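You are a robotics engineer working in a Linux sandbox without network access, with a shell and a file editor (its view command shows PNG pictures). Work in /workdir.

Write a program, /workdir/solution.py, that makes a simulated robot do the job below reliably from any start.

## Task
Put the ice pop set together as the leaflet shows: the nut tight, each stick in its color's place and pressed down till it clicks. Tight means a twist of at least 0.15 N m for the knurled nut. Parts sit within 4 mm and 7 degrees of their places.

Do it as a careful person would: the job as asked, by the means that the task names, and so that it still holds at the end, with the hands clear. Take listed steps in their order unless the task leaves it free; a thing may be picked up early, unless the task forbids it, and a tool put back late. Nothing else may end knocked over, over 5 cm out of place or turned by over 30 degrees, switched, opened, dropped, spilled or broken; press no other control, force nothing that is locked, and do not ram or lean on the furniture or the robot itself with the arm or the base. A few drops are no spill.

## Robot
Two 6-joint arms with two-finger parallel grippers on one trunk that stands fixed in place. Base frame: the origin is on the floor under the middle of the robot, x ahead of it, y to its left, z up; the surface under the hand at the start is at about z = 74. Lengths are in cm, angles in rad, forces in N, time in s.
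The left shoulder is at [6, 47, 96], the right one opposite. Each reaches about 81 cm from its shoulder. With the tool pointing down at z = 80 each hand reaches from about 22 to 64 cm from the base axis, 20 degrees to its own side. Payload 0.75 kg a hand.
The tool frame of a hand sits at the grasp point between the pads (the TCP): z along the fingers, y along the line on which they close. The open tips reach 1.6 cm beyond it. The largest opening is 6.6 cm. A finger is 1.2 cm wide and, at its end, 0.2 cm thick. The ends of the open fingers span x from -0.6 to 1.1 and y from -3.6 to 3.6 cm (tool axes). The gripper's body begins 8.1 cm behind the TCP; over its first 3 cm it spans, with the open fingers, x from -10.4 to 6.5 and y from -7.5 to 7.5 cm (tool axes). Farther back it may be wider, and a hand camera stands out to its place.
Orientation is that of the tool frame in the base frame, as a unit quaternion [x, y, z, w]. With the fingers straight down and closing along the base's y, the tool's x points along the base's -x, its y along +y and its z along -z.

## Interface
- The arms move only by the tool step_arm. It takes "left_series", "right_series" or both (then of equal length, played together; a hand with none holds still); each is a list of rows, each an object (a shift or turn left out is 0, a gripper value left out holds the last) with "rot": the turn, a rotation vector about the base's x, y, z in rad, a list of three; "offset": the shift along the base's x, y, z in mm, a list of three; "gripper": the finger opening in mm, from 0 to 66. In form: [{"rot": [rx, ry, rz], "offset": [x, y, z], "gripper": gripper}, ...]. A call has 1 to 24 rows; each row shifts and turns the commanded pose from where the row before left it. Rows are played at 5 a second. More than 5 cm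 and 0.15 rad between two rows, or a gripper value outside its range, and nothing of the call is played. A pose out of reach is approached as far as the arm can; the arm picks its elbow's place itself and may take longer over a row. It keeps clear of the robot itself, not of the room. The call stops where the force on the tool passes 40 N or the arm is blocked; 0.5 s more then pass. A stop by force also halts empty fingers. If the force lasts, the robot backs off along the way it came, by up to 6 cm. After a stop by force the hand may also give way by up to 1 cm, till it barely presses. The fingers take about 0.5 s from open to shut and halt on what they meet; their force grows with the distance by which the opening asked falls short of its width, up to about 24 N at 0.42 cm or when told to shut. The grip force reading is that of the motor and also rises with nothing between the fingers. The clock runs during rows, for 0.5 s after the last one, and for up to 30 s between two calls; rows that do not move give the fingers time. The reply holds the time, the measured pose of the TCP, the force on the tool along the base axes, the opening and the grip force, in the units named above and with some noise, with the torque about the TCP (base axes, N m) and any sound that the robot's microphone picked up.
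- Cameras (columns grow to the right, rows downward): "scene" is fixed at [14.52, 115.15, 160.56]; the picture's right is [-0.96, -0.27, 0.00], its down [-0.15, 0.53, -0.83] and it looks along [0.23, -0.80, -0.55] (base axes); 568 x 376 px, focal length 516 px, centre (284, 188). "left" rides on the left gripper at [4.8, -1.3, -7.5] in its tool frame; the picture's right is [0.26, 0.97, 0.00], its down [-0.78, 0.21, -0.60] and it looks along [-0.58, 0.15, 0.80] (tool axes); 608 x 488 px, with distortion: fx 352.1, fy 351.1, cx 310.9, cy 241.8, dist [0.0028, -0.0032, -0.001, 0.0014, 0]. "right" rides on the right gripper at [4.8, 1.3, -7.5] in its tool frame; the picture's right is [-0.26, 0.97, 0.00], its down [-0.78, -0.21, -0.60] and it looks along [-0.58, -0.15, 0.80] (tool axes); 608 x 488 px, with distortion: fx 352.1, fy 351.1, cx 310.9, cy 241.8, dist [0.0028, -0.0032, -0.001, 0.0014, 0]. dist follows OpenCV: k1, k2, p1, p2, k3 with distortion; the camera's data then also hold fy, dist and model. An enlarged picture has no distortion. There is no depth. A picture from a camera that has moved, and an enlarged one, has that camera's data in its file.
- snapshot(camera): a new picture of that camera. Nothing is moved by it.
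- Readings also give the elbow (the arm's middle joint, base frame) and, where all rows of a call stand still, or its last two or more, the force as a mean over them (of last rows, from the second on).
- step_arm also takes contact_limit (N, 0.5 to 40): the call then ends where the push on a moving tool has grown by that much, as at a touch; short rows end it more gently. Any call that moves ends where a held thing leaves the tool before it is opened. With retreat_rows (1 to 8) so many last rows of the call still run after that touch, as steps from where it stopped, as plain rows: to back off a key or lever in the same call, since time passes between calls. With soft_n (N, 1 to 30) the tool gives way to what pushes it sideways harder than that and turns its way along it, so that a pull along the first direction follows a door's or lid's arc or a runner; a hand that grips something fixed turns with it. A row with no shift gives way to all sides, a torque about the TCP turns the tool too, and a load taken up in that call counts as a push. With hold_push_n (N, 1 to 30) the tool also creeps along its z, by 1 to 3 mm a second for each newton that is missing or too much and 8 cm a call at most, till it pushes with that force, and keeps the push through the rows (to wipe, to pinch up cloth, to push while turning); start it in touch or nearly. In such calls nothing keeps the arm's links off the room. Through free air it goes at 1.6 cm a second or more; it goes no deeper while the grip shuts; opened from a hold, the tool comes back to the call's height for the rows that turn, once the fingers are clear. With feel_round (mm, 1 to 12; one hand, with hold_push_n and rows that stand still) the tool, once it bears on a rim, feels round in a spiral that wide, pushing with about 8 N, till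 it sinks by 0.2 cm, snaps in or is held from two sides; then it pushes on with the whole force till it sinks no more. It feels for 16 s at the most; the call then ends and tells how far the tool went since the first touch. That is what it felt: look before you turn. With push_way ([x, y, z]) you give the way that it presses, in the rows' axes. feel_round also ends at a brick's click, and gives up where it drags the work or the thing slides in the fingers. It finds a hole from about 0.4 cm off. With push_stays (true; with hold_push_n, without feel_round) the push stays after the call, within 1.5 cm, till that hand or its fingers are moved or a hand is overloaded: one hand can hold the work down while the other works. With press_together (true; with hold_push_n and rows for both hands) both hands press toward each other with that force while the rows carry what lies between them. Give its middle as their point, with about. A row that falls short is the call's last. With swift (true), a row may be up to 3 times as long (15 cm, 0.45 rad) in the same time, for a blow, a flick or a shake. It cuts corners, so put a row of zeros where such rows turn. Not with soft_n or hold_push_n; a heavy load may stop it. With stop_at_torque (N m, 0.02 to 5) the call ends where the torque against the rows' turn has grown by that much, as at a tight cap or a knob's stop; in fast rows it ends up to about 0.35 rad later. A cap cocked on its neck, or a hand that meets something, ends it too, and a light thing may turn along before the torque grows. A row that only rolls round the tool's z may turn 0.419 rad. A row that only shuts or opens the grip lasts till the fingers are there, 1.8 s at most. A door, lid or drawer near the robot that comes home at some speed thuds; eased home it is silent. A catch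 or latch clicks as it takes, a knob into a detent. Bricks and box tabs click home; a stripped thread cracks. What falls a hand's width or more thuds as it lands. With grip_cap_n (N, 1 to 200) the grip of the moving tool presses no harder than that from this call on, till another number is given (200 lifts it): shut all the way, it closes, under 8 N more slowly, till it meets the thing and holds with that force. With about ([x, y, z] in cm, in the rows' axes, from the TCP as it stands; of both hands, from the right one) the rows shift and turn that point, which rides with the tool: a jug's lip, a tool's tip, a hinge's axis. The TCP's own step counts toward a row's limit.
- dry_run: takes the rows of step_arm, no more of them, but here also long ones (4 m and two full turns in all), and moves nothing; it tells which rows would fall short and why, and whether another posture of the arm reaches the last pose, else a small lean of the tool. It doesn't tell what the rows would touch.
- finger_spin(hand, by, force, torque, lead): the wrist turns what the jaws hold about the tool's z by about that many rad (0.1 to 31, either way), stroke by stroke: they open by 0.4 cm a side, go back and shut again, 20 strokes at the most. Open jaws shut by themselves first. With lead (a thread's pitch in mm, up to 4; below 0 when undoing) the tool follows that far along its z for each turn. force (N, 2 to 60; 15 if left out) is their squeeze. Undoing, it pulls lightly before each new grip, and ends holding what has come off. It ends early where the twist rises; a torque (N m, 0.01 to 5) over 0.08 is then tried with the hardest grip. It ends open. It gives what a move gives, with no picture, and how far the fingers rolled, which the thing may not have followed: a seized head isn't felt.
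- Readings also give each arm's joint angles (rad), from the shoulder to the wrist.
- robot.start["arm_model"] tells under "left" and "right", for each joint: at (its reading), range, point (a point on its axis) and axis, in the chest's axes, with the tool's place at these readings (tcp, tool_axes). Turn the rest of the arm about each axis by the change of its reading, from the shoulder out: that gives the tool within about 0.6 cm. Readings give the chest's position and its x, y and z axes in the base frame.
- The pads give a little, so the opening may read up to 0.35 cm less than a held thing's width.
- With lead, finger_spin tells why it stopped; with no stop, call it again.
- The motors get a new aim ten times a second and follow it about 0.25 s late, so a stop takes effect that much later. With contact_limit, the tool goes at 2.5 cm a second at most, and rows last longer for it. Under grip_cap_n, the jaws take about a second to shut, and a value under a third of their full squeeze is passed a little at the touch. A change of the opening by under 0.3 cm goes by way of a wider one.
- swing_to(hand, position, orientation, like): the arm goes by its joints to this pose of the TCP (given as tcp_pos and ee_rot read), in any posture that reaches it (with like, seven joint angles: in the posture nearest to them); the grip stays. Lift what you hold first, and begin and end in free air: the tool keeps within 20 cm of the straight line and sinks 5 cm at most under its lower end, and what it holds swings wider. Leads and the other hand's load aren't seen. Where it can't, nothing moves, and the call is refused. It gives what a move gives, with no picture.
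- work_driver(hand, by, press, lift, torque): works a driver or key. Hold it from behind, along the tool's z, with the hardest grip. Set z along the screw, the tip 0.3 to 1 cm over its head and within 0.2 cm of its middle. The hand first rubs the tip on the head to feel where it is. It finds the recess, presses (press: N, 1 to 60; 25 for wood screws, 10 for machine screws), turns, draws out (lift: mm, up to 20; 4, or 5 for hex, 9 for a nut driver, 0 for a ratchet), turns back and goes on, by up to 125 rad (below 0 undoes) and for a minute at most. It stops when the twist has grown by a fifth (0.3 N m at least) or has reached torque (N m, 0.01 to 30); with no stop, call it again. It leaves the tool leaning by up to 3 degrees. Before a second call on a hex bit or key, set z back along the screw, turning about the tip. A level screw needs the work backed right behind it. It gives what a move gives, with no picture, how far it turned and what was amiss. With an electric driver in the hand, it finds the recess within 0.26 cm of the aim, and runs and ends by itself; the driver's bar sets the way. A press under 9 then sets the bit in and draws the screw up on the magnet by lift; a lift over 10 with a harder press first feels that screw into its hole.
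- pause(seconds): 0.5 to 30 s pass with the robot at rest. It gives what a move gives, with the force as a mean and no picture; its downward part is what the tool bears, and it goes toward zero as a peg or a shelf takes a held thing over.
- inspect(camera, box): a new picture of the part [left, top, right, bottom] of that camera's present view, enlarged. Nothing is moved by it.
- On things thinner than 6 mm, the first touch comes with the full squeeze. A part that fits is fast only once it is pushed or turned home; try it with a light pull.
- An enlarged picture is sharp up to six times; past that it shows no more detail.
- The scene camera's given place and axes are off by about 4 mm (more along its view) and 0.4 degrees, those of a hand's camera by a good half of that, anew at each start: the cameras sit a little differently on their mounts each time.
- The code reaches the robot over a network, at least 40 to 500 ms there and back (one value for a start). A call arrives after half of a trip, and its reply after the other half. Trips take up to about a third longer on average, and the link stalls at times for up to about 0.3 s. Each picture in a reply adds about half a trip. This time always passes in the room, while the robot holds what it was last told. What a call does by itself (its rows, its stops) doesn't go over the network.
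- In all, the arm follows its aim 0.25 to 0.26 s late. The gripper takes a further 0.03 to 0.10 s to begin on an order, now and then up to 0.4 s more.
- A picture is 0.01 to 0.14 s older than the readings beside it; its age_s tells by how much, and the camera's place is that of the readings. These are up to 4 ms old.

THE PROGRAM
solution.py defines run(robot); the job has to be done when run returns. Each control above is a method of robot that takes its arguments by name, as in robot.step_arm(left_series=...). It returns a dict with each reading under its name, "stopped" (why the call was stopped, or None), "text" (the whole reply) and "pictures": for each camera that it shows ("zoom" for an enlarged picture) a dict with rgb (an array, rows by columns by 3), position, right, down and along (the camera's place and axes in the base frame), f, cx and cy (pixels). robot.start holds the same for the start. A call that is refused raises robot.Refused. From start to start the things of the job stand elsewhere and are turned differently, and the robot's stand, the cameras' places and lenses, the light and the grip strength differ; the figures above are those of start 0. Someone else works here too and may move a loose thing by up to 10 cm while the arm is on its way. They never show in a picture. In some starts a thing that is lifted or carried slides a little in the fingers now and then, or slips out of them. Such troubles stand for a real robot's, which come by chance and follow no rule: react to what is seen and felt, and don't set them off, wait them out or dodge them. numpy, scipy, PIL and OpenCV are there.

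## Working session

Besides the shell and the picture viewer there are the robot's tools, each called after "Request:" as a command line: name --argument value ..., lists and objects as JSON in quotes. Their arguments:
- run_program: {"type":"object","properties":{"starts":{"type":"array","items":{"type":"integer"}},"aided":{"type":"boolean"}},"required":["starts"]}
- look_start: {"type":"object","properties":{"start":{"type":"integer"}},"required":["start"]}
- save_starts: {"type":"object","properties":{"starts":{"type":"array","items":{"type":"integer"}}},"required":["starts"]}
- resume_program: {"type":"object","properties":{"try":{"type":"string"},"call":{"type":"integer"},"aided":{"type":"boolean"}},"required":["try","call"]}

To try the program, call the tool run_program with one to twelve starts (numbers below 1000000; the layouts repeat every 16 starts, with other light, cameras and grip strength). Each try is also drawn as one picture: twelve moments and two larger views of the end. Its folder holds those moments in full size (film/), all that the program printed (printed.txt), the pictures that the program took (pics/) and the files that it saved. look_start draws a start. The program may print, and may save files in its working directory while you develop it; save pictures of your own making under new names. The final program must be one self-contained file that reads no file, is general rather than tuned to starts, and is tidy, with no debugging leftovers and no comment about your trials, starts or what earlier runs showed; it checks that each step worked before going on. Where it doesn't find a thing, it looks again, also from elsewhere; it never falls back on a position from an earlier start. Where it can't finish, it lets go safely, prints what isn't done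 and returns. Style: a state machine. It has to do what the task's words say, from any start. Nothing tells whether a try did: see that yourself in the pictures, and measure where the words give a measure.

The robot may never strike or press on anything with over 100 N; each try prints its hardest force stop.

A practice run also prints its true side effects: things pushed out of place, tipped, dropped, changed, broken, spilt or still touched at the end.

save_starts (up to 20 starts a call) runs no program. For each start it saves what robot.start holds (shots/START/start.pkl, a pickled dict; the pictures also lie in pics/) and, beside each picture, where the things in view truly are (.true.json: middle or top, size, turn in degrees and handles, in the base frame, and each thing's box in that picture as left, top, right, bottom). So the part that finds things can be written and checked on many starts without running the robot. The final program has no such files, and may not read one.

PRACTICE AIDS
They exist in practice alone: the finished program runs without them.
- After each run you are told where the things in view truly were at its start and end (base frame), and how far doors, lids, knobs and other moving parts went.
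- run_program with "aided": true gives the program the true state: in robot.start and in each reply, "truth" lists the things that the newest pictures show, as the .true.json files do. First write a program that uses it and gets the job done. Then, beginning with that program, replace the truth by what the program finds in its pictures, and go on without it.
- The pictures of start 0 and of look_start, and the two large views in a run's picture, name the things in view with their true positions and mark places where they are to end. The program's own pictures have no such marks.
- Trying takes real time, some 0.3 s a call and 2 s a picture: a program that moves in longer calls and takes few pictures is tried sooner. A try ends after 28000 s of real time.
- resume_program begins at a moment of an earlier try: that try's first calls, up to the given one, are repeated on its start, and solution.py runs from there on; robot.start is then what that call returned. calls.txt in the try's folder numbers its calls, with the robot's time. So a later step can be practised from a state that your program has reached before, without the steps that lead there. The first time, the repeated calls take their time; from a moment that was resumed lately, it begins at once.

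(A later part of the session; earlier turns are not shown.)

Request:
run_program --starts '[1,3,6,9,10,11,14,15]' --aided true

```text
start 1: the program ran to its end; ended at 1349 s after 737 calls; force stops 0; side effects: none; picture: runs/019_start1/film.png
truly, at the start (base frame, cm): ice pop stand middle [42.8, -10.3, 78.3], turned 153.0 degrees; slotted frame middle [56.4, 14.0, 77.2], turned -90.0 degrees; ice pop mold middle [33.2, 4.7, 78.4], turned -18.0 degrees; ice pop mold middle [39.6, 14.0, 78.9], turned -90.0 degrees; ice pop mold middle [39.6, 6.8, 78.9], turned -90.0 degrees; ice pop mold middle [42.9, 29.9, 78.4], turned 15.0 degrees; ice pop mold middle [34.1, 27.7, 78.4], turned 169.0 degrees; ice pop mold middle [33.2, 17.6, 78.4], turned 161.0 degrees; knurled nut middle [38.3, -34.2, 74.8], turned -104.0 degrees; blue pop stick middle [59.2, -10.3, 76.8], turned 136.0 degrees; purple pop stick middle [62.3, -35.0, 75.8], turned 57.0 degrees; pink pop stick middle [42.4, -43.0, 76.4], turned -89.0 degrees; pink pop stick middle [39.2, -25.6, 76.8], turned -172.0 degrees; purple pop stick middle [63.3, -45.1, 75.8], turned -97.0 degrees; blue pop stick middle [41.4, -47.5, 77.3], turned 21.0 degrees; mold drying board middle [49.6, 14.0, 75.5], turned -90.0 degrees
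truly, at the end (base frame, cm): ice pop stand middle [39.8, 61.4, 78.3], turned 66.0 degrees; slotted frame middle [39.8, 61.4, 82.4], turned 66.0 degrees; ice pop mold middle [39.1, 68.9, 80.1], turned 66.0 degrees; ice pop mold middle [43.1, 59.9, 80.1], turned 66.0 degrees; ice pop mold middle [45.7, 66.0, 80.1], turned 66.0 degrees; ice pop mold middle [36.6, 62.9, 80.1], turned 66.0 degrees; ice pop mold middle [33.8, 56.8, 80.1], turned -114.0 degrees; ice pop mold middle [40.4, 53.9, 80.1], turned -114.0 degrees; knurled nut middle [39.8, 61.4, 82.5], turned 92.0 degrees; blue pop stick middle [33.9, 56.9, 83.9], turned 66.0 degrees; purple pop stick middle [43.1, 59.8, 83.9], turned 65.0 degrees; pink pop stick middle [40.5, 53.8, 83.9], turned -114.0 degrees; pink pop stick middle [39.1, 68.9, 83.9], turned 66.0 degrees; purple pop stick middle [36.6, 63.0, 83.9], turned 66.0 degrees; blue pop stick middle [45.8, 66.0, 83.9], turned -114.0 degrees; purple t-shirt middle [43.9, -70.7, 77.1], its own corners (two of the hem, then the upper outer ends) [[38.3, -78.6, 74.2], [36.1, -61.2, 74.5], [43.0, -64.1, 74.1], [43.9, -72.9, 74.1]], the middle of its top edge [45.6, -63.3, 74.6], 19% lying open
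MOLDS: the mold is not where it was
lacks []

start 3: the program ran to its end; ended at 1187 s after 654 calls; force stops 0; side effects: none; picture: runs/019_start3/film.png
truly, at the start (base frame, cm): ice pop stand middle [50.6, 1.6, 78.3], turned 11.0 degrees; slotted frame middle [53.1, 28.2, 77.2], turned -88.0 degrees; ice pop mold middle [30.4, 44.4, 78.4], turned 111.0 degrees; ice pop mold middle [28.1, 27.2, 78.4], turned -94.0 degrees; ice pop mold middle [44.5, 10.5, 75.7], turned -162.0 degrees; ice pop mold middle [42.1, 50.9, 78.4], turned -100.0 degrees; ice pop mold middle [42.3, 27.9, 78.9], turned -88.0 degrees; ice pop mold middle [30.4, -3.8, 78.4], turned -25.0 degrees; knurled nut middle [28.4, -20.4, 74.8], turned 139.0 degrees; blue pop stick middle [27.3, -6.2, 76.8], turned 145.0 degrees; purple pop stick middle [30.4, 13.8, 76.8], turned 117.0 degrees; pink pop stick middle [42.3, -5.2, 77.6], turned 83.0 degrees; pink pop stick middle [37.6, -32.2, 76.3], turned -108.0 degrees; purple pop stick middle [58.5, -40.8, 76.8], turned -89.0 degrees; blue pop stick middle [55.5, -29.8, 75.7], turned -111.0 degrees; mold drying board middle [46.3, 28.1, 75.5], turned -88.0 degrees
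truly, at the end (base frame, cm): ice pop stand middle [33.2, 73.8, 78.3], turned -89.0 degrees; slotted frame middle [33.2, 73.8, 82.4], turned 91.0 degrees; ice pop mold middle [36.9, 67.2, 80.1], turned -89.0 degrees; ice pop mold middle [36.7, 80.5, 80.1], turned 91.0 degrees; ice pop mold middle [36.8, 73.8, 80.1], turned 91.0 degrees; ice pop mold middle [29.5, 73.6, 80.1], turned -89.0 degrees; ice pop mold middle [29.7, 67.2, 80.1], turned 91.0 degrees; ice pop mold middle [29.5, 80.4, 80.1], turned 91.0 degrees; knurled nut middle [33.2, 73.8, 82.5], turned -85.0 degrees; blue pop stick middle [36.7, 80.5, 84.0], turned 92.0 degrees; purple pop stick middle [36.8, 73.8, 83.9], turned -89.0 degrees; pink pop stick middle [29.5, 80.4, 84.0], turned -89.0 degrees; pink pop stick middle [37.0, 67.2, 83.9], turned -88.0 degrees; purple pop stick middle [29.5, 73.6, 84.0], turned -89.0 degrees; blue pop stick middle [29.7, 67.2, 83.9], turned -89.0 degrees; purple t-shirt middle [38.9, -55.7, 77.1], its own corners (two of the hem, then the upper outer ends) [[33.3, -63.6, 74.2], [31.1, -46.2, 74.5], [38.0, -49.1, 74.1], [38.9, -57.9, 74.1]], the middle of its top edge [40.6, -48.3, 74.6], 19% lying open
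lacks []

start 6: the program ran to its end; ended at 1085 s after 635 calls; force stops 0; side effects: none; picture: runs/019_start6/film.png
truly, at the start (base frame, cm): ice pop stand middle [47.6, -3.6, 78.3], turned -90.0 degrees; slotted frame middle [55.0, 23.1, 77.2], turned -90.0 degrees; ice pop mold middle [39.2, 43.1, 78.4], turned 78.0 degrees; ice pop mold middle [31.5, -13.3, 78.4], turned 25.0 degrees; ice pop mold middle [28.7, 16.9, 78.4], turned -36.0 degrees; ice pop mold middle [31.8, 39.6, 78.4], turned 3.0 degrees; ice pop mold middle [44.2, 23.1, 78.9], turned -90.0 degrees; ice pop mold middle [34.2, 5.7, 78.4], turned -85.0 degrees; knurled nut middle [29.8, -30.9, 74.8], turned 98.0 degrees; blue pop stick middle [30.0, -23.9, 76.8], turned -160.0 degrees; purple pop stick middle [58.7, -23.8, 75.8], turned -24.0 degrees; pink pop stick middle [51.7, -21.1, 80.4], turned 3.0 degrees; pink pop stick middle [38.1, -31.0, 76.3], turned 139.0 degrees; purple pop stick middle [60.3, -39.1, 75.8], turned -15.0 degrees; blue pop stick middle [45.1, -45.0, 76.8], turned -31.0 degrees; stick drying board middle [44.3, -32.2, 77.2], turned -88.0 degrees
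truly, at the end (base frame, cm): ice pop stand middle [35.6, 69.4, 78.3], turned 87.0 degrees; slotted frame middle [35.6, 69.4, 82.4], turned 87.0 degrees; ice pop mold middle [32.0, 69.6, 80.1], turned 87.0 degrees; ice pop mold middle [39.2, 69.2, 80.1], turned 87.0 degrees; ice pop mold middle [32.3, 76.1, 80.1], turned 87.0 degrees; ice pop mold middle [39.5, 75.8, 80.1], turned 87.0 degrees; ice pop mold middle [38.9, 62.6, 80.1], turned 87.0 degrees; ice pop mold middle [31.6, 63.1, 80.1], turned 87.0 degrees; knurled nut middle [35.6, 69.4, 82.5], turned -38.0 degrees; blue pop stick middle [39.5, 75.8, 83.9], turned 88.0 degrees; purple pop stick middle [39.3, 69.1, 83.9], turned -93.0 degrees; pink pop stick middle [38.9, 62.5, 83.9], turned -93.0 degrees; pink pop stick middle [32.3, 76.2, 83.9], turned -93.0 degrees; purple pop stick middle [32.0, 69.5, 83.9], turned -93.0 degrees; blue pop stick middle [31.6, 63.0, 83.9], turned -93.0 degrees; purple t-shirt middle [38.9, -60.7, 77.1], its own corners (two of the hem, then the upper outer ends) [[33.3, -68.6, 74.2], [31.1, -51.2, 74.5], [38.0, -54.1, 74.1], [38.9, -62.9, 74.1]], the middle of its top edge [40.6, -53.3, 74.6], 19% lying open
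lacks []

start 9: the program ran to its end; ended at 1261 s after 737 calls; force stops 0; side effects: none; picture: runs/019_start9/film.png
truly, at the start (base frame, cm): ice pop stand middle [50.6, -6.4, 78.3], turned -90.0 degrees; slotted frame middle [57.6, 24.8, 77.2], turned -91.0 degrees; ice pop mold middle [38.5, 42.7, 75.5], turned 179.0 degrees; ice pop mold middle [32.8, 17.5, 78.4], turned -38.0 degrees; ice pop mold middle [35.5, 5.6, 78.4], turned -34.0 degrees; ice pop mold middle [47.0, 32.2, 78.9], turned -91.0 degrees; ice pop mold middle [61.2, 8.7, 78.4], turned -173.0 degrees; ice pop mold middle [38.4, -8.2, 78.4], turned 173.0 degrees; knurled nut middle [61.2, -18.5, 74.8], turned -92.0 degrees; blue pop stick middle [64.7, -14.9, 76.8], turned -78.0 degrees; purple pop stick middle [35.8, -19.0, 76.8], turned 108.0 degrees; pink pop stick middle [40.2, -13.4, 75.8], turned 144.0 degrees; pink pop stick middle [37.7, -40.9, 76.8], turned -69.0 degrees; purple pop stick middle [70.1, -33.4, 76.8], turned 10.0 degrees; blue pop stick middle [44.4, -29.9, 77.3], turned 61.0 degrees; stick drying board middle [48.6, -32.0, 77.2], turned -90.0 degrees
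truly, at the end (base frame, cm): ice pop stand middle [40.3, 65.8, 78.3], turned 77.0 degrees; slotted frame middle [40.4, 65.8, 82.4], turned 77.0 degrees; ice pop mold middle [43.8, 64.9, 80.1], turned -103.0 degrees; ice pop mold middle [45.5, 71.5, 80.1], turned 77.0 degrees; ice pop mold middle [35.4, 60.3, 80.1], turned 76.0 degrees; ice pop mold middle [42.3, 58.5, 80.1], turned 77.0 degrees; ice pop mold middle [37.0, 66.6, 80.1], turned 77.0 degrees; ice pop mold middle [38.3, 73.0, 80.1], turned 77.0 degrees; knurled nut middle [40.3, 65.8, 82.5], turned -15.0 degrees; blue pop stick middle [35.4, 60.3, 83.9], turned 77.0 degrees; purple pop stick middle [37.0, 66.7, 83.9], turned -103.0 degrees; pink pop stick middle [42.3, 58.5, 83.9], turned -104.0 degrees; pink pop stick middle [38.3, 73.0, 83.9], turned 77.0 degrees; purple pop stick middle [43.8, 65.0, 83.9], turned -102.0 degrees; blue pop stick middle [45.5, 71.6, 83.9], turned 77.0 degrees; purple t-shirt middle [43.9, -60.7, 77.1], its own corners (two of the hem, then the upper outer ends) [[38.3, -68.6, 74.2], [36.2, -51.2, 74.5], [43.0, -54.1, 74.1], [43.9, -62.8, 74.1]], the middle of its top edge [45.7, -53.2, 74.6], 19% lying open
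lacks []

start 10: the program ran to its end; ended at 1897 s after 969 calls; force stops 1, the hardest at 46 N; side effects: none; picture: runs/019_start10/film.png
truly, at the start (base frame, cm): ice pop stand middle [46.9, -0.9, 78.3], turned -88.0 degrees; slotted frame middle [51.8, 28.3, 77.2], turned -90.0 degrees; ice pop mold middle [29.6, 18.4, 78.4], turned 78.0 degrees; ice pop mold middle [33.6, 3.9, 78.4], turned -69.0 degrees; ice pop mold middle [32.1, 11.3, 78.4], turned -84.0 degrees; ice pop mold middle [41.0, 35.6, 78.9], turned -90.0 degrees; ice pop mold middle [41.3, 49.5, 78.4], turned -98.0 degrees; ice pop mold middle [60.5, 1.3, 78.4], turned -99.0 degrees; knurled nut middle [41.3, -42.2, 74.8], turned 33.0 degrees; blue pop stick middle [30.5, -35.6, 76.8], turned -91.0 degrees; purple pop stick middle [31.5, -20.9, 76.8], turned -147.0 degrees; pink pop stick middle [60.6, -36.4, 76.8], turned -90.0 degrees; pink pop stick middle [58.2, -25.3, 75.8], turned -68.0 degrees; purple pop stick middle [59.9, -17.7, 75.8], turned -127.0 degrees; blue pop stick middle [36.1, -41.6, 75.4], turned 92.0 degrees; stick drying board middle [43.6, -27.0, 77.2], turned -90.0 degrees
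truly, at the end (base frame, cm): ice pop stand middle [36.7, 70.0, 78.3], turned -122.0 degrees; slotted frame middle [36.7, 70.1, 82.4], turned 58.0 degrees; ice pop mold middle [43.4, 73.8, 80.1], turned -122.0 degrees; ice pop mold middle [37.1, 77.5, 80.1], turned 58.0 degrees; ice pop mold middle [30.0, 66.4, 80.1], turned 58.0 degrees; ice pop mold middle [36.4, 62.6, 80.1], turned 58.0 degrees; ice pop mold middle [33.5, 72.0, 80.1], turned -122.0 degrees; ice pop mold middle [39.9, 68.2, 80.1], turned 58.0 degrees; knurled nut middle [36.7, 70.0, 82.5], turned -109.0 degrees; blue pop stick middle [30.0, 66.4, 83.9], turned 58.0 degrees; purple pop stick middle [33.6, 72.0, 83.9], turned 58.0 degrees; pink pop stick middle [36.4, 62.6, 83.9], turned 58.0 degrees; pink pop stick middle [37.1, 77.5, 83.9], turned 58.0 degrees; purple pop stick middle [39.9, 68.1, 83.9], turned 58.0 degrees; blue pop stick middle [43.4, 73.8, 83.9], turned -121.0 degrees; purple t-shirt middle [38.9, -55.7, 77.1], its own corners (two of the hem, then the upper outer ends) [[33.3, -63.6, 74.2], [31.1, -46.2, 74.5], [38.0, -49.1, 74.1], [38.9, -57.9, 74.1]], the middle of its top edge [40.7, -48.2, 74.6], 19% lying open
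NUT: stopped in row 2 (right hand): the force on the tool passed its limit at 46 N (the readings are from after the stop); the commanded pose is now the measured one
STICKS: the stick is not where it was
STICKS: the fingers missed the stick
lacks []

start 11: the program ran to its end; ended at 1232 s after 754 calls; force stops 0; side effects: none; picture: runs/019_start11/film.png
truly, at the start (base frame, cm): ice pop stand middle [47.6, 5.5, 78.3], turned -90.0 degrees; slotted frame middle [51.4, 34.0, 77.2], turned -90.0 degrees; ice pop mold middle [32.4, 18.6, 78.4], turned -139.0 degrees; ice pop mold middle [29.8, 2.9, 78.4], turned -124.0 degrees; ice pop mold middle [38.9, 54.7, 78.4], turned -96.0 degrees; ice pop mold middle [58.6, 16.8, 78.4], turned 28.0 degrees; ice pop mold middle [28.8, 38.0, 78.4], turned 68.0 degrees; ice pop mold middle [40.6, 26.8, 78.9], turned -90.0 degrees; knurled nut middle [38.5, -27.9, 75.3], turned 116.0 degrees; blue pop stick middle [40.9, -9.2, 75.8], turned -116.0 degrees; purple pop stick middle [33.7, -18.9, 75.8], turned -90.0 degrees; pink pop stick middle [33.7, -4.1, 76.8], turned 40.0 degrees; pink pop stick middle [28.7, 10.6, 76.8], turned 179.0 degrees; purple pop stick middle [61.8, -12.8, 76.8], turned -74.0 degrees; blue pop stick middle [30.1, -10.8, 76.8], turned 78.0 degrees; stick drying board middle [43.9, -23.0, 77.2], turned -80.0 degrees
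truly, at the end (base frame, cm): ice pop stand middle [34.9, 73.1, 78.3], turned -116.0 degrees; slotted frame middle [35.0, 73.1, 82.4], turned 64.0 degrees; ice pop mold middle [35.3, 65.5, 80.1], turned -116.0 degrees; ice pop mold middle [29.0, 68.8, 80.1], turned 64.0 degrees; ice pop mold middle [41.2, 77.5, 80.1], turned -116.0 degrees; ice pop mold middle [38.3, 71.5, 80.1], turned 64.0 degrees; ice pop mold middle [31.8, 74.8, 80.1], turned -116.0 degrees; ice pop mold middle [34.8, 80.7, 80.1], turned 64.0 degrees; knurled nut middle [34.9, 73.1, 82.5], turned 17.0 degrees; blue pop stick middle [41.2, 77.6, 83.9], turned -116.0 degrees; purple pop stick middle [31.8, 74.8, 83.9], turned -116.0 degrees; pink pop stick middle [34.8, 80.7, 83.9], turned 64.0 degrees; pink pop stick middle [35.4, 65.5, 83.9], turned 64.0 degrees; purple pop stick middle [38.3, 71.6, 83.9], turned -116.0 degrees; blue pop stick middle [29.0, 68.9, 83.9], turned -116.0 degrees; purple t-shirt middle [38.9, -50.7, 77.1], its own corners (two of the hem, then the upper outer ends) [[33.3, -58.6, 74.2], [31.1, -41.2, 74.5], [38.0, -44.1, 74.1], [38.9, -52.8, 74.1]], the middle of its top edge [40.7, -43.2, 74.6], 19% lying open
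STICKS: the right arm cannot reach that pose
lacks []

start 14: the program ran to its end; ended at 1940 s after 1035 calls; force stops 0; side effects: none; picture: runs/019_start14/film.png
truly, at the start (base frame, cm): ice pop stand middle [57.6, 0.5, 78.3], turned -90.0 degrees; slotted frame middle [61.4, 29.0, 77.2], turned -90.0 degrees; ice pop mold middle [37.9, 36.6, 78.4], turned -1.0 degrees; ice pop mold middle [42.7, 46.0, 78.4], turned 145.0 degrees; ice pop mold middle [36.8, 25.9, 78.4], turned 87.0 degrees; ice pop mold middle [58.4, 49.6, 78.4], turned -87.0 degrees; ice pop mold middle [40.7, 11.8, 78.4], turned 61.0 degrees; ice pop mold middle [73.5, 27.2, 78.4], turned -120.0 degrees; knurled nut middle [74.3, -26.5, 74.8], turned 157.0 degrees; blue pop stick middle [39.7, -20.2, 76.8], turned 81.0 degrees; purple pop stick middle [66.3, -13.3, 76.8], turned -95.0 degrees; pink pop stick middle [48.5, 1.2, 75.6], turned 121.0 degrees; pink pop stick middle [50.0, -31.3, 76.3], turned 5.0 degrees; purple pop stick middle [43.3, -28.6, 75.8], turned -101.0 degrees; blue pop stick middle [42.0, -6.2, 76.8], turned 88.0 degrees; mold drying board middle [54.6, 29.0, 75.5], turned -90.0 degrees
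truly, at the end (base frame, cm): ice pop stand middle [43.6, 64.1, 78.3], turned -30.0 degrees; slotted frame middle [43.6, 64.2, 82.4], turned 150.0 degrees; ice pop mold middle [47.6, 57.8, 80.1], turned -30.0 degrees; ice pop mold middle [51.0, 64.1, 80.1], turned 150.0 degrees; ice pop mold middle [36.2, 64.4, 80.1], turned 150.0 degrees; ice pop mold middle [45.4, 67.4, 80.1], turned 150.0 degrees; ice pop mold middle [39.6, 70.7, 80.1], turned 150.0 degrees; ice pop mold middle [41.9, 61.1, 80.1], turned 150.0 degrees; knurled nut middle [43.6, 64.1, 82.5], turned 139.0 degrees; blue pop stick middle [47.7, 57.8, 83.9], turned -30.0 degrees; purple pop stick middle [45.4, 67.3, 83.9], turned -30.0 degrees; pink pop stick middle [51.0, 64.1, 84.0], turned 150.0 degrees; pink pop stick middle [36.1, 64.4, 83.9], turned -29.0 degrees; purple pop stick middle [42.0, 61.1, 83.9], turned 150.0 degrees; blue pop stick middle [39.7, 70.6, 83.9], turned -30.0 degrees; purple t-shirt middle [48.9, -55.7, 77.1], its own corners (two of the hem, then the upper outer ends) [[43.3, -63.6, 74.2], [41.1, -46.2, 74.5], [48.0, -49.1, 74.1], [48.9, -57.9, 74.1]], the middle of its top edge [50.6, -48.3, 74.6], 19% lying open
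NUT: stopped in row 11 (right hand): the held thing left the tool; the commanded pose is now the measured one
NUT: no loose nut can be taken
NUT: the nut does not come down to the table
lacks []

start 15: the program ran to its end; ended at 1268 s after 735 calls; force stops 0; side effects: none; picture: runs/019_start15/film.png
truly, at the start (base frame, cm): ice pop stand middle [55.7, -2.5, 78.3], turned -5.0 degrees; slotted frame middle [56.4, 19.0, 77.2], turned -90.0 degrees; ice pop mold middle [34.0, 28.1, 78.4], turned -178.0 degrees; ice pop mold middle [34.7, -14.4, 78.4], turned -117.0 degrees; ice pop mold middle [57.5, -20.0, 78.4], turned 170.0 degrees; ice pop mold middle [32.8, 19.7, 78.4], turned -134.0 degrees; ice pop mold middle [32.6, 11.0, 78.4], turned 95.0 degrees; ice pop mold middle [38.7, 36.8, 78.4], turned 38.0 degrees; knurled nut middle [40.8, -16.3, 74.8], turned 88.0 degrees; blue pop stick middle [62.8, -36.3, 75.8], turned 85.0 degrees; purple pop stick middle [40.1, -22.7, 76.8], turned 69.0 degrees; pink pop stick middle [37.4, -53.1, 76.8], turned -166.0 degrees; pink pop stick middle [35.9, 4.9, 76.8], turned 122.0 degrees; purple pop stick middle [36.9, -19.5, 76.8], turned 72.0 degrees; blue pop stick middle [70.3, -38.6, 75.8], turned 12.0 degrees; mold drying board middle [49.6, 19.0, 75.5], turned -90.0 degrees
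truly, at the end (base frame, cm): ice pop stand middle [41.7, 56.9, 78.3], turned -92.0 degrees; slotted frame middle [41.7, 56.9, 82.4], turned 88.0 degrees; ice pop mold middle [45.7, 63.3, 80.1], turned -93.0 degrees; ice pop mold middle [38.2, 57.1, 80.1], turned 88.0 degrees; ice pop mold middle [45.4, 56.7, 80.1], turned -92.0 degrees; ice pop mold middle [45.1, 50.2, 80.1], turned 88.0 degrees; ice pop mold middle [38.3, 63.7, 80.1], turned -92.0 degrees; ice pop mold middle [37.8, 50.5, 80.1], turned 87.0 degrees; knurled nut middle [41.7, 56.9, 82.5], turned -151.0 degrees; blue pop stick middle [45.7, 63.3, 83.9], turned -92.0 degrees; purple pop stick middle [38.2, 57.1, 83.9], turned -92.0 degrees; pink pop stick middle [45.1, 50.1, 83.9], turned 88.0 degrees; pink pop stick middle [38.4, 63.8, 84.0], turned 88.0 degrees; purple pop stick middle [45.4, 56.6, 83.9], turned -92.0 degrees; blue pop stick middle [37.8, 50.6, 83.9], turned 87.0 degrees; purple t-shirt middle [43.9, -65.7, 77.1], its own corners (two of the hem, then the upper outer ends) [[38.3, -73.6, 74.2], [36.1, -56.2, 74.5], [43.0, -59.1, 74.1], [43.9, -67.9, 74.1]], the middle of its top edge [45.6, -58.3, 74.6], 19% lying open
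MOLDS: the left hand is held back
lacks []
```

```bash
cd /workdir; sort -n v/mem.txt | tail -1; grep -h "STATE CHECK" runs/019_*/trace.txt; cp -r src src_019; for s in 1 10 11; do echo == $s; grep -v "found" runs/019_start$s/trace.txt | grep -B6 -A7 TROUBLE | cut -c1-210; done
```

```text
3086
[723] STATE CHECK clock 1315.60 cpu 117.10 MB 384
[954] STATE CHECK clock 1857.90 cpu 144.02 MB 448
[740] STATE CHECK clock 1200.70 cpu 106.81 MB 439
[1020] STATE CHECK clock 1903.80 cpu 262.46 MB 496
[721] STATE CHECK clock 1237.20 cpu 120.92 MB 389
[639] STATE CHECK clock 1152.50 cpu 130.45 MB 440
[621] STATE CHECK clock 1053.80 cpu 106.55 MB 424
[722] STATE CHECK clock 1227.60 cpu 130.52 MB 424
== 1
[421] sink mold 2.00 [-0.15  0.02  1.87]
[423] sink mold -0.10 [ 0.01 -0.01 -0.04]
[426] locate mold 0.75 36.69 [ 0.04  0.03 -0.18  0.05 -0.05  0.  ]
[426] STATE MOLDS clock 765.80 cpu 85.97 MB 384
[426] seize mold [39.9  14.01 78.91] left neck 2.50 tilt 0.45 then 0.00 cost 0.33 [0.  0.  3.5]
[429] locate mold 0.20 40.81 [  0.01   0.   -16.43  -0.01   0.64  -0.  ]
[429] TROUBLE the mold is not where it was
[429] STATE RECOVER clock 773.10 cpu 86.20 MB 384
[432] STATE SURVEY clock 781.40 cpu 86.26 MB 384
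[514] set 0.73 [ 0.06 -0.04 -0.39  0.1   0.04 -0.08]
[514] stock mold board 0.24 1655.03
[514] stock mold 0.27 364.21
[514] things 17
[514] STATE STAND clock 918.10 cpu 98.11 MB 384
== 10
[133] locate frame 0.76 81.79 [ 0.17 -0.03 -0.09  0.01  0.03  0.01]
[133] STATE FRAME clock 283.00 cpu 78.03 MB 448
[133] STATE NUT clock 283.00 cpu 78.04 MB 448
[133] seize nut [ 40.84 -42.41  74.71] right top 2.30 tilt 0.00 then 0.00 cost 4.87 [3.5 0.  2.5]
[135] locate nut 0.67 7.14 [ 0.02  0.   -0.36 -0.06 -0.01  0.  ]
[139] step_arm >> stopped in row 2 (right hand): the force on the tool passed its limit at 46 N (the readings are from after the stop); the commanded pose is now the measured one
[139] TROUBLE stopped in row 2 (right hand): the force on the tool passed its limit at 46 N (the readings are from after the stop); the commanded pose is now the measured one
[139] STATE RECOVER clock 295.80 cpu 80.26 MB 448
[147] STATE SURVEY clock 311.70 cpu 80.40 MB 448
[229] set 0.72 [ 0.23  0.1   0.16  0.07 -0.02 -0.04]
[229] stock stick 0.59 194.20
[229] things 17
[229] STATE STAND clock 463.60 cpu 88.32 MB 448
[229] STATE FRAME clock 463.60 cpu 88.35 MB 448
--
[708] press False [ 0.76 -0.46  0.15  0.21  0.18  0.22] [-0.1, 1.6, 8.0]
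[709] step_arm >> heard: snap
[709] press True [ 0.84 -0.61  0.14  0.24  0.19  0.03] [-0.6, 1.7, 10.8]
[712] STATE STICKS clock 1381.20 cpu 123.39 MB 448
[712] seize stick blue [ 35.92 -41.41  75.39] right rim 0.83 tilt 29.77 then 40.00 cost 3.20 [0.  0.  3.5]
[715] locate stick blue 0.37 29.24 [-0.01 -0.01 18.97  1.11  0.56 -0.01]
[715] TROUBLE the stick is not where it was
[715] STATE RECOVER clock 1388.30 cpu 123.80 MB 448
[721] STATE SURVEY clock 1403.70 cpu 123.91 MB 448
[803] set 0.52 [ 0.13 -0.    0.11  0.1   0.26 -0.1 ]
[803] stock stick 0.13 250.71
[803] things 17
[803] STATE STAND clock 1554.00 cpu 132.27 MB 448
[803] STATE FRAME clock 1554.00 cpu 132.30 MB 448
--
[811] load stick 0.71 4.74 [-0.11 -0.91  0.21  0.02  0.   -0.05] 0.97
[814] load at first 0.40
[814] load stick 0.63 3.81 [ 0.83 11.55 -0.14 -0.11 -0.01  0.45] 0.97
[816] meet 0.74 [ 1.49  0.57  0.83  0.07 -0.24  0.19]
[820] settle off [-0.4  -0.02 -0.36]
[821] grip stick handle 1.16 0.00 [-0.23 -0.37  0.48  0.23 -0.12  0.31]
[822] TROUBLE the fingers missed the stick
[822] STATE RECOVER clock 1595.80 cpu 133.26 MB 448
[828] load at first 0.29
[828] load stick 0.77 7.83 [  0.72 -30.65   0.31   0.32   0.11  -1.68] 0.81
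[831] sink stick 0.90 [0.09 0.01 0.85]
[832] sink stick -0.15 [ 0.04 -0.02  0.07]
[839] again stick 0.70 [-1.28 -0.12  0.57  0.16 -0.03  0.02]
[841] STATE SURVEY clock 1641.90 cpu 134.67 MB 448
== 11
[568] locate frame 0.77 16.17 [ 0.    0.   -0.07  0.04  0.1   0.01]
[575] step_arm >> heard: snap
[575] press True [ 0.16 -0.27 -0.46  0.12 -0.04  0.17] [-1.6, 0.8, 8.2]
[578] STATE STICKS clock 930.30 cpu 94.49 MB 439
[578] seize stick pink [28.3  10.88 76.7 ] right blade 0.30 tilt 40.49 then 50.00 cost 4.34 [0.  0.  3.5]
[581] locate stick pink 0.46 5.55 [-0.03  0.01 -4.64  0.12  0.16 -0.  ]
[581] TROUBLE the right arm cannot reach that pose
[581] STATE RECOVER clock 938.40 cpu 95.66 MB 439
[587] STATE SURVEY clock 951.90 cpu 95.79 MB 439
[669] set 0.63 [ 0.41 -0.02 -0.04  0.01 -0.11  0.  ]
[669] things 17
[669] STATE STAND clock 1075.80 cpu 103.59 MB 439
[669] STATE FRAME clock 1075.80 cpu 103.61 MB 439
[669] STATE NUT clock 1075.80 cpu 103.63 MB 439
```

```bash
cd /workdir && for s in 14 15; do echo == $s; grep -v "found [msf]" runs/019_start$s/trace.txt | grep -B8 -A10 TROUBLE | cut -c1-210; done
```

```text
== 14
[165] locate frame 0.75 82.53 [ 0.04 -0.01  0.17 -0.01  0.08 -0.  ]
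[165] STATE FRAME clock 324.60 cpu 70.22 MB 439
[165] STATE NUT clock 324.60 cpu 70.23 MB 439
[165] seize nut [ 74.45 -26.77  74.7 ] right side 2.30 tilt 45.00 then 45.00 cost 6.70 [0.  0.  3.5]
[167] locate nut 0.67 8.25 [-0.02 -0.   -1.41 -0.04  0.01  0.02]
[174] grip nut side 2.30 2.30 [ 0.37 -0.95 -0.45  0.04 -0.15 -0.02]
[176] load nut 0.75 6.13 [-0.    0.02  0.    0.08 -0.01 -0.19] 2.30
[177] step_arm >> heard: thud | stopped in row 11 (right hand): the held thing left the tool; the commanded pose is now the measured one
[177] TROUBLE stopped in row 11 (right hand): the held thing left the tool; the commanded pose is now the measured one
[177] STATE RECOVER clock 345.80 cpu 71.44 MB 439
[186] STATE SURVEY clock 362.80 cpu 71.57 MB 439
[268] set 0.78 [ 0.16 -0.02  0.07  0.04  0.01  0.03]
[268] stock nut 0.10 95.03
[268] found nut 0.82 106.66 [ 74.72 -25.18  74.56]
[268] found nut 0.36 92.88 [ 39.53 -50.16  74.73]
[268] things 17
[268] STATE STAND clock 504.10 cpu 84.02 MB 439
[268] STATE FRAME clock 504.10 cpu 84.04 MB 439
[268] STATE NUT clock 504.10 cpu 84.06 MB 439
[268] TROUBLE no loose nut can be taken
[268] STATE RECOVER clock 504.10 cpu 112.50 MB 439
[268] STATE SURVEY clock 504.10 cpu 112.51 MB 439
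[350] set 0.76 [ 0.06 -0.03 -0.01 -0.02 -0.01  0.01]
[350] things 17
[350] STATE STAND clock 674.90 cpu 120.28 MB 439
[350] STATE FRAME clock 674.90 cpu 120.32 MB 439
[350] STATE NUT clock 674.90 cpu 120.33 MB 439
[350] seize nut [ 74.71 -25.17  74.81] right side 2.30 tilt 49.61 then 42.41 cost 32.22 [0.  0.  3.5]
[352] locate nut 0.68 3.88 [ 0.   -0.01  1.21  0.05 -0.01  0.  ]
[360] grip nut side 2.30 2.25 [ 0.44 -0.93  0.53  0.13  0.08  0.1 ]
[362] load nut 0.69 4.95 [ 0.    0.01 -0.01  0.01 -0.07 -0.05] 2.25
[365] load nut 0.71 4.75 [ 0.01  0.01 -0.01 -0.09  0.06 -0.05] 2.25
[368] sink nut 0.90 [0.21 0.14 1.52]
[369] sink nut -0.15 [ 0.32 -0.08  1.18]
[369] TROUBLE the nut does not come down to the table
[369] STATE RECOVER clock 736.80 cpu 151.04 MB 439
[373] load nut 0.70 4.72 [ 0.01  0.01 -0.01  0.14  0.02  0.04] 2.23
[377] sink nut 0.90 [0.11 0.19 1.39]
[378] sink nut -0.15 [ 0.06 -0.01  0.28]
[386] again nut 0.86 [ 0.79  2.72  1.08  0.3  -0.28  0.06]
[387] STATE SURVEY clock 776.40 cpu 153.50 MB 439
[469] set 0.78 [ 0.1  -0.03 -0.03 -0.01  0.01 -0.02]
[469] stock stick board 0.18 1353.20
[469] stock stick 0.34 232.36
[469] stock stick 0.00 202.07
== 15
[352] locate frame 0.65 65.27 [-0.01 -0.01 -0.08 -0.02  0.01 -0.05]
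[354] sink mold 4.50 [-0.12 -0.18  4.59]
[355] sink mold 2.00 [-0.19 -0.06  2.05]
[358] sink mold -0.10 [ 0.07 -0.02  0.07]
[361] locate mold 0.66 37.27 [ 0.04 -0.01 -0.18  0.02  0.03  0.02]
[361] STATE MOLDS clock 617.50 cpu 83.72 MB 389
[361] seize mold [ 34.76 -14.19  78.4 ] left neck 4.50 tilt 30.07 then 30.00 cost 2.80 [0.  0.  3.5]
[364] locate mold 0.85 32.29 [ 0.01  0.01 -0.07 -0.04 -0.01  0.02]
[369] TROUBLE the left hand is held back
[369] STATE RECOVER clock 634.70 cpu 84.01 MB 389
[373] STATE SURVEY clock 646.00 cpu 84.08 MB 389
[455] set 0.74 [ 0.14 -0.01  0.05  0.02  0.03  0.05]
[455] stock mold 0.23 408.53
[455] stock stick 0.58 200.43
[455] things 17
[455] STATE STAND clock 771.00 cpu 93.21 MB 389
[455] STATE FRAME clock 771.00 cpu 93.23 MB 389
[455] STATE NUT clock 771.00 cpu 93.24 MB 389
[455] STATE MOLDS clock 771.00 cpu 93.25 MB 389
```

```bash
cd /workdir; ls; wc -l src/*.py
```

```text
ed.py
exp
ld.py
lst.py
m2.py
m3.py
m4.py
m5.py
m6.py
m7.py
m8.py
m9.py
measure.py
mk.sh
mv.py
off.py
pics
r13.sh
r6.sh
runs
shots
solution.py
src
src_016
src_019
st.py
start0
t1.py
t10.py
t11.py
t12.py
t13.py
t14.py
t15.py
t16.py
t2.py
t20.py
t21.py
t22.py
t23.py
t24.py
t25.py
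t26.py
t27.py
t28.py
t29.py
t3.py
t30.py
t4.py
t5.py
t6.py
t7.py
t8.py
t9.py
truecam.py
v
    86 src/a_geo.py
   131 src/b_shape.py
    32 src/c_parts.py
    61 src/d_kin.py
   208 src/e_arm.py
   123 src/f_view.py
   138 src/g_fit.py
   127 src/h_calib.py
   231 src/i_find.py
   123 src/j_room.py
   272 src/k_grasp.py
   249 src/l_hands.py
   494 src/m_job.py
  2275 total
```

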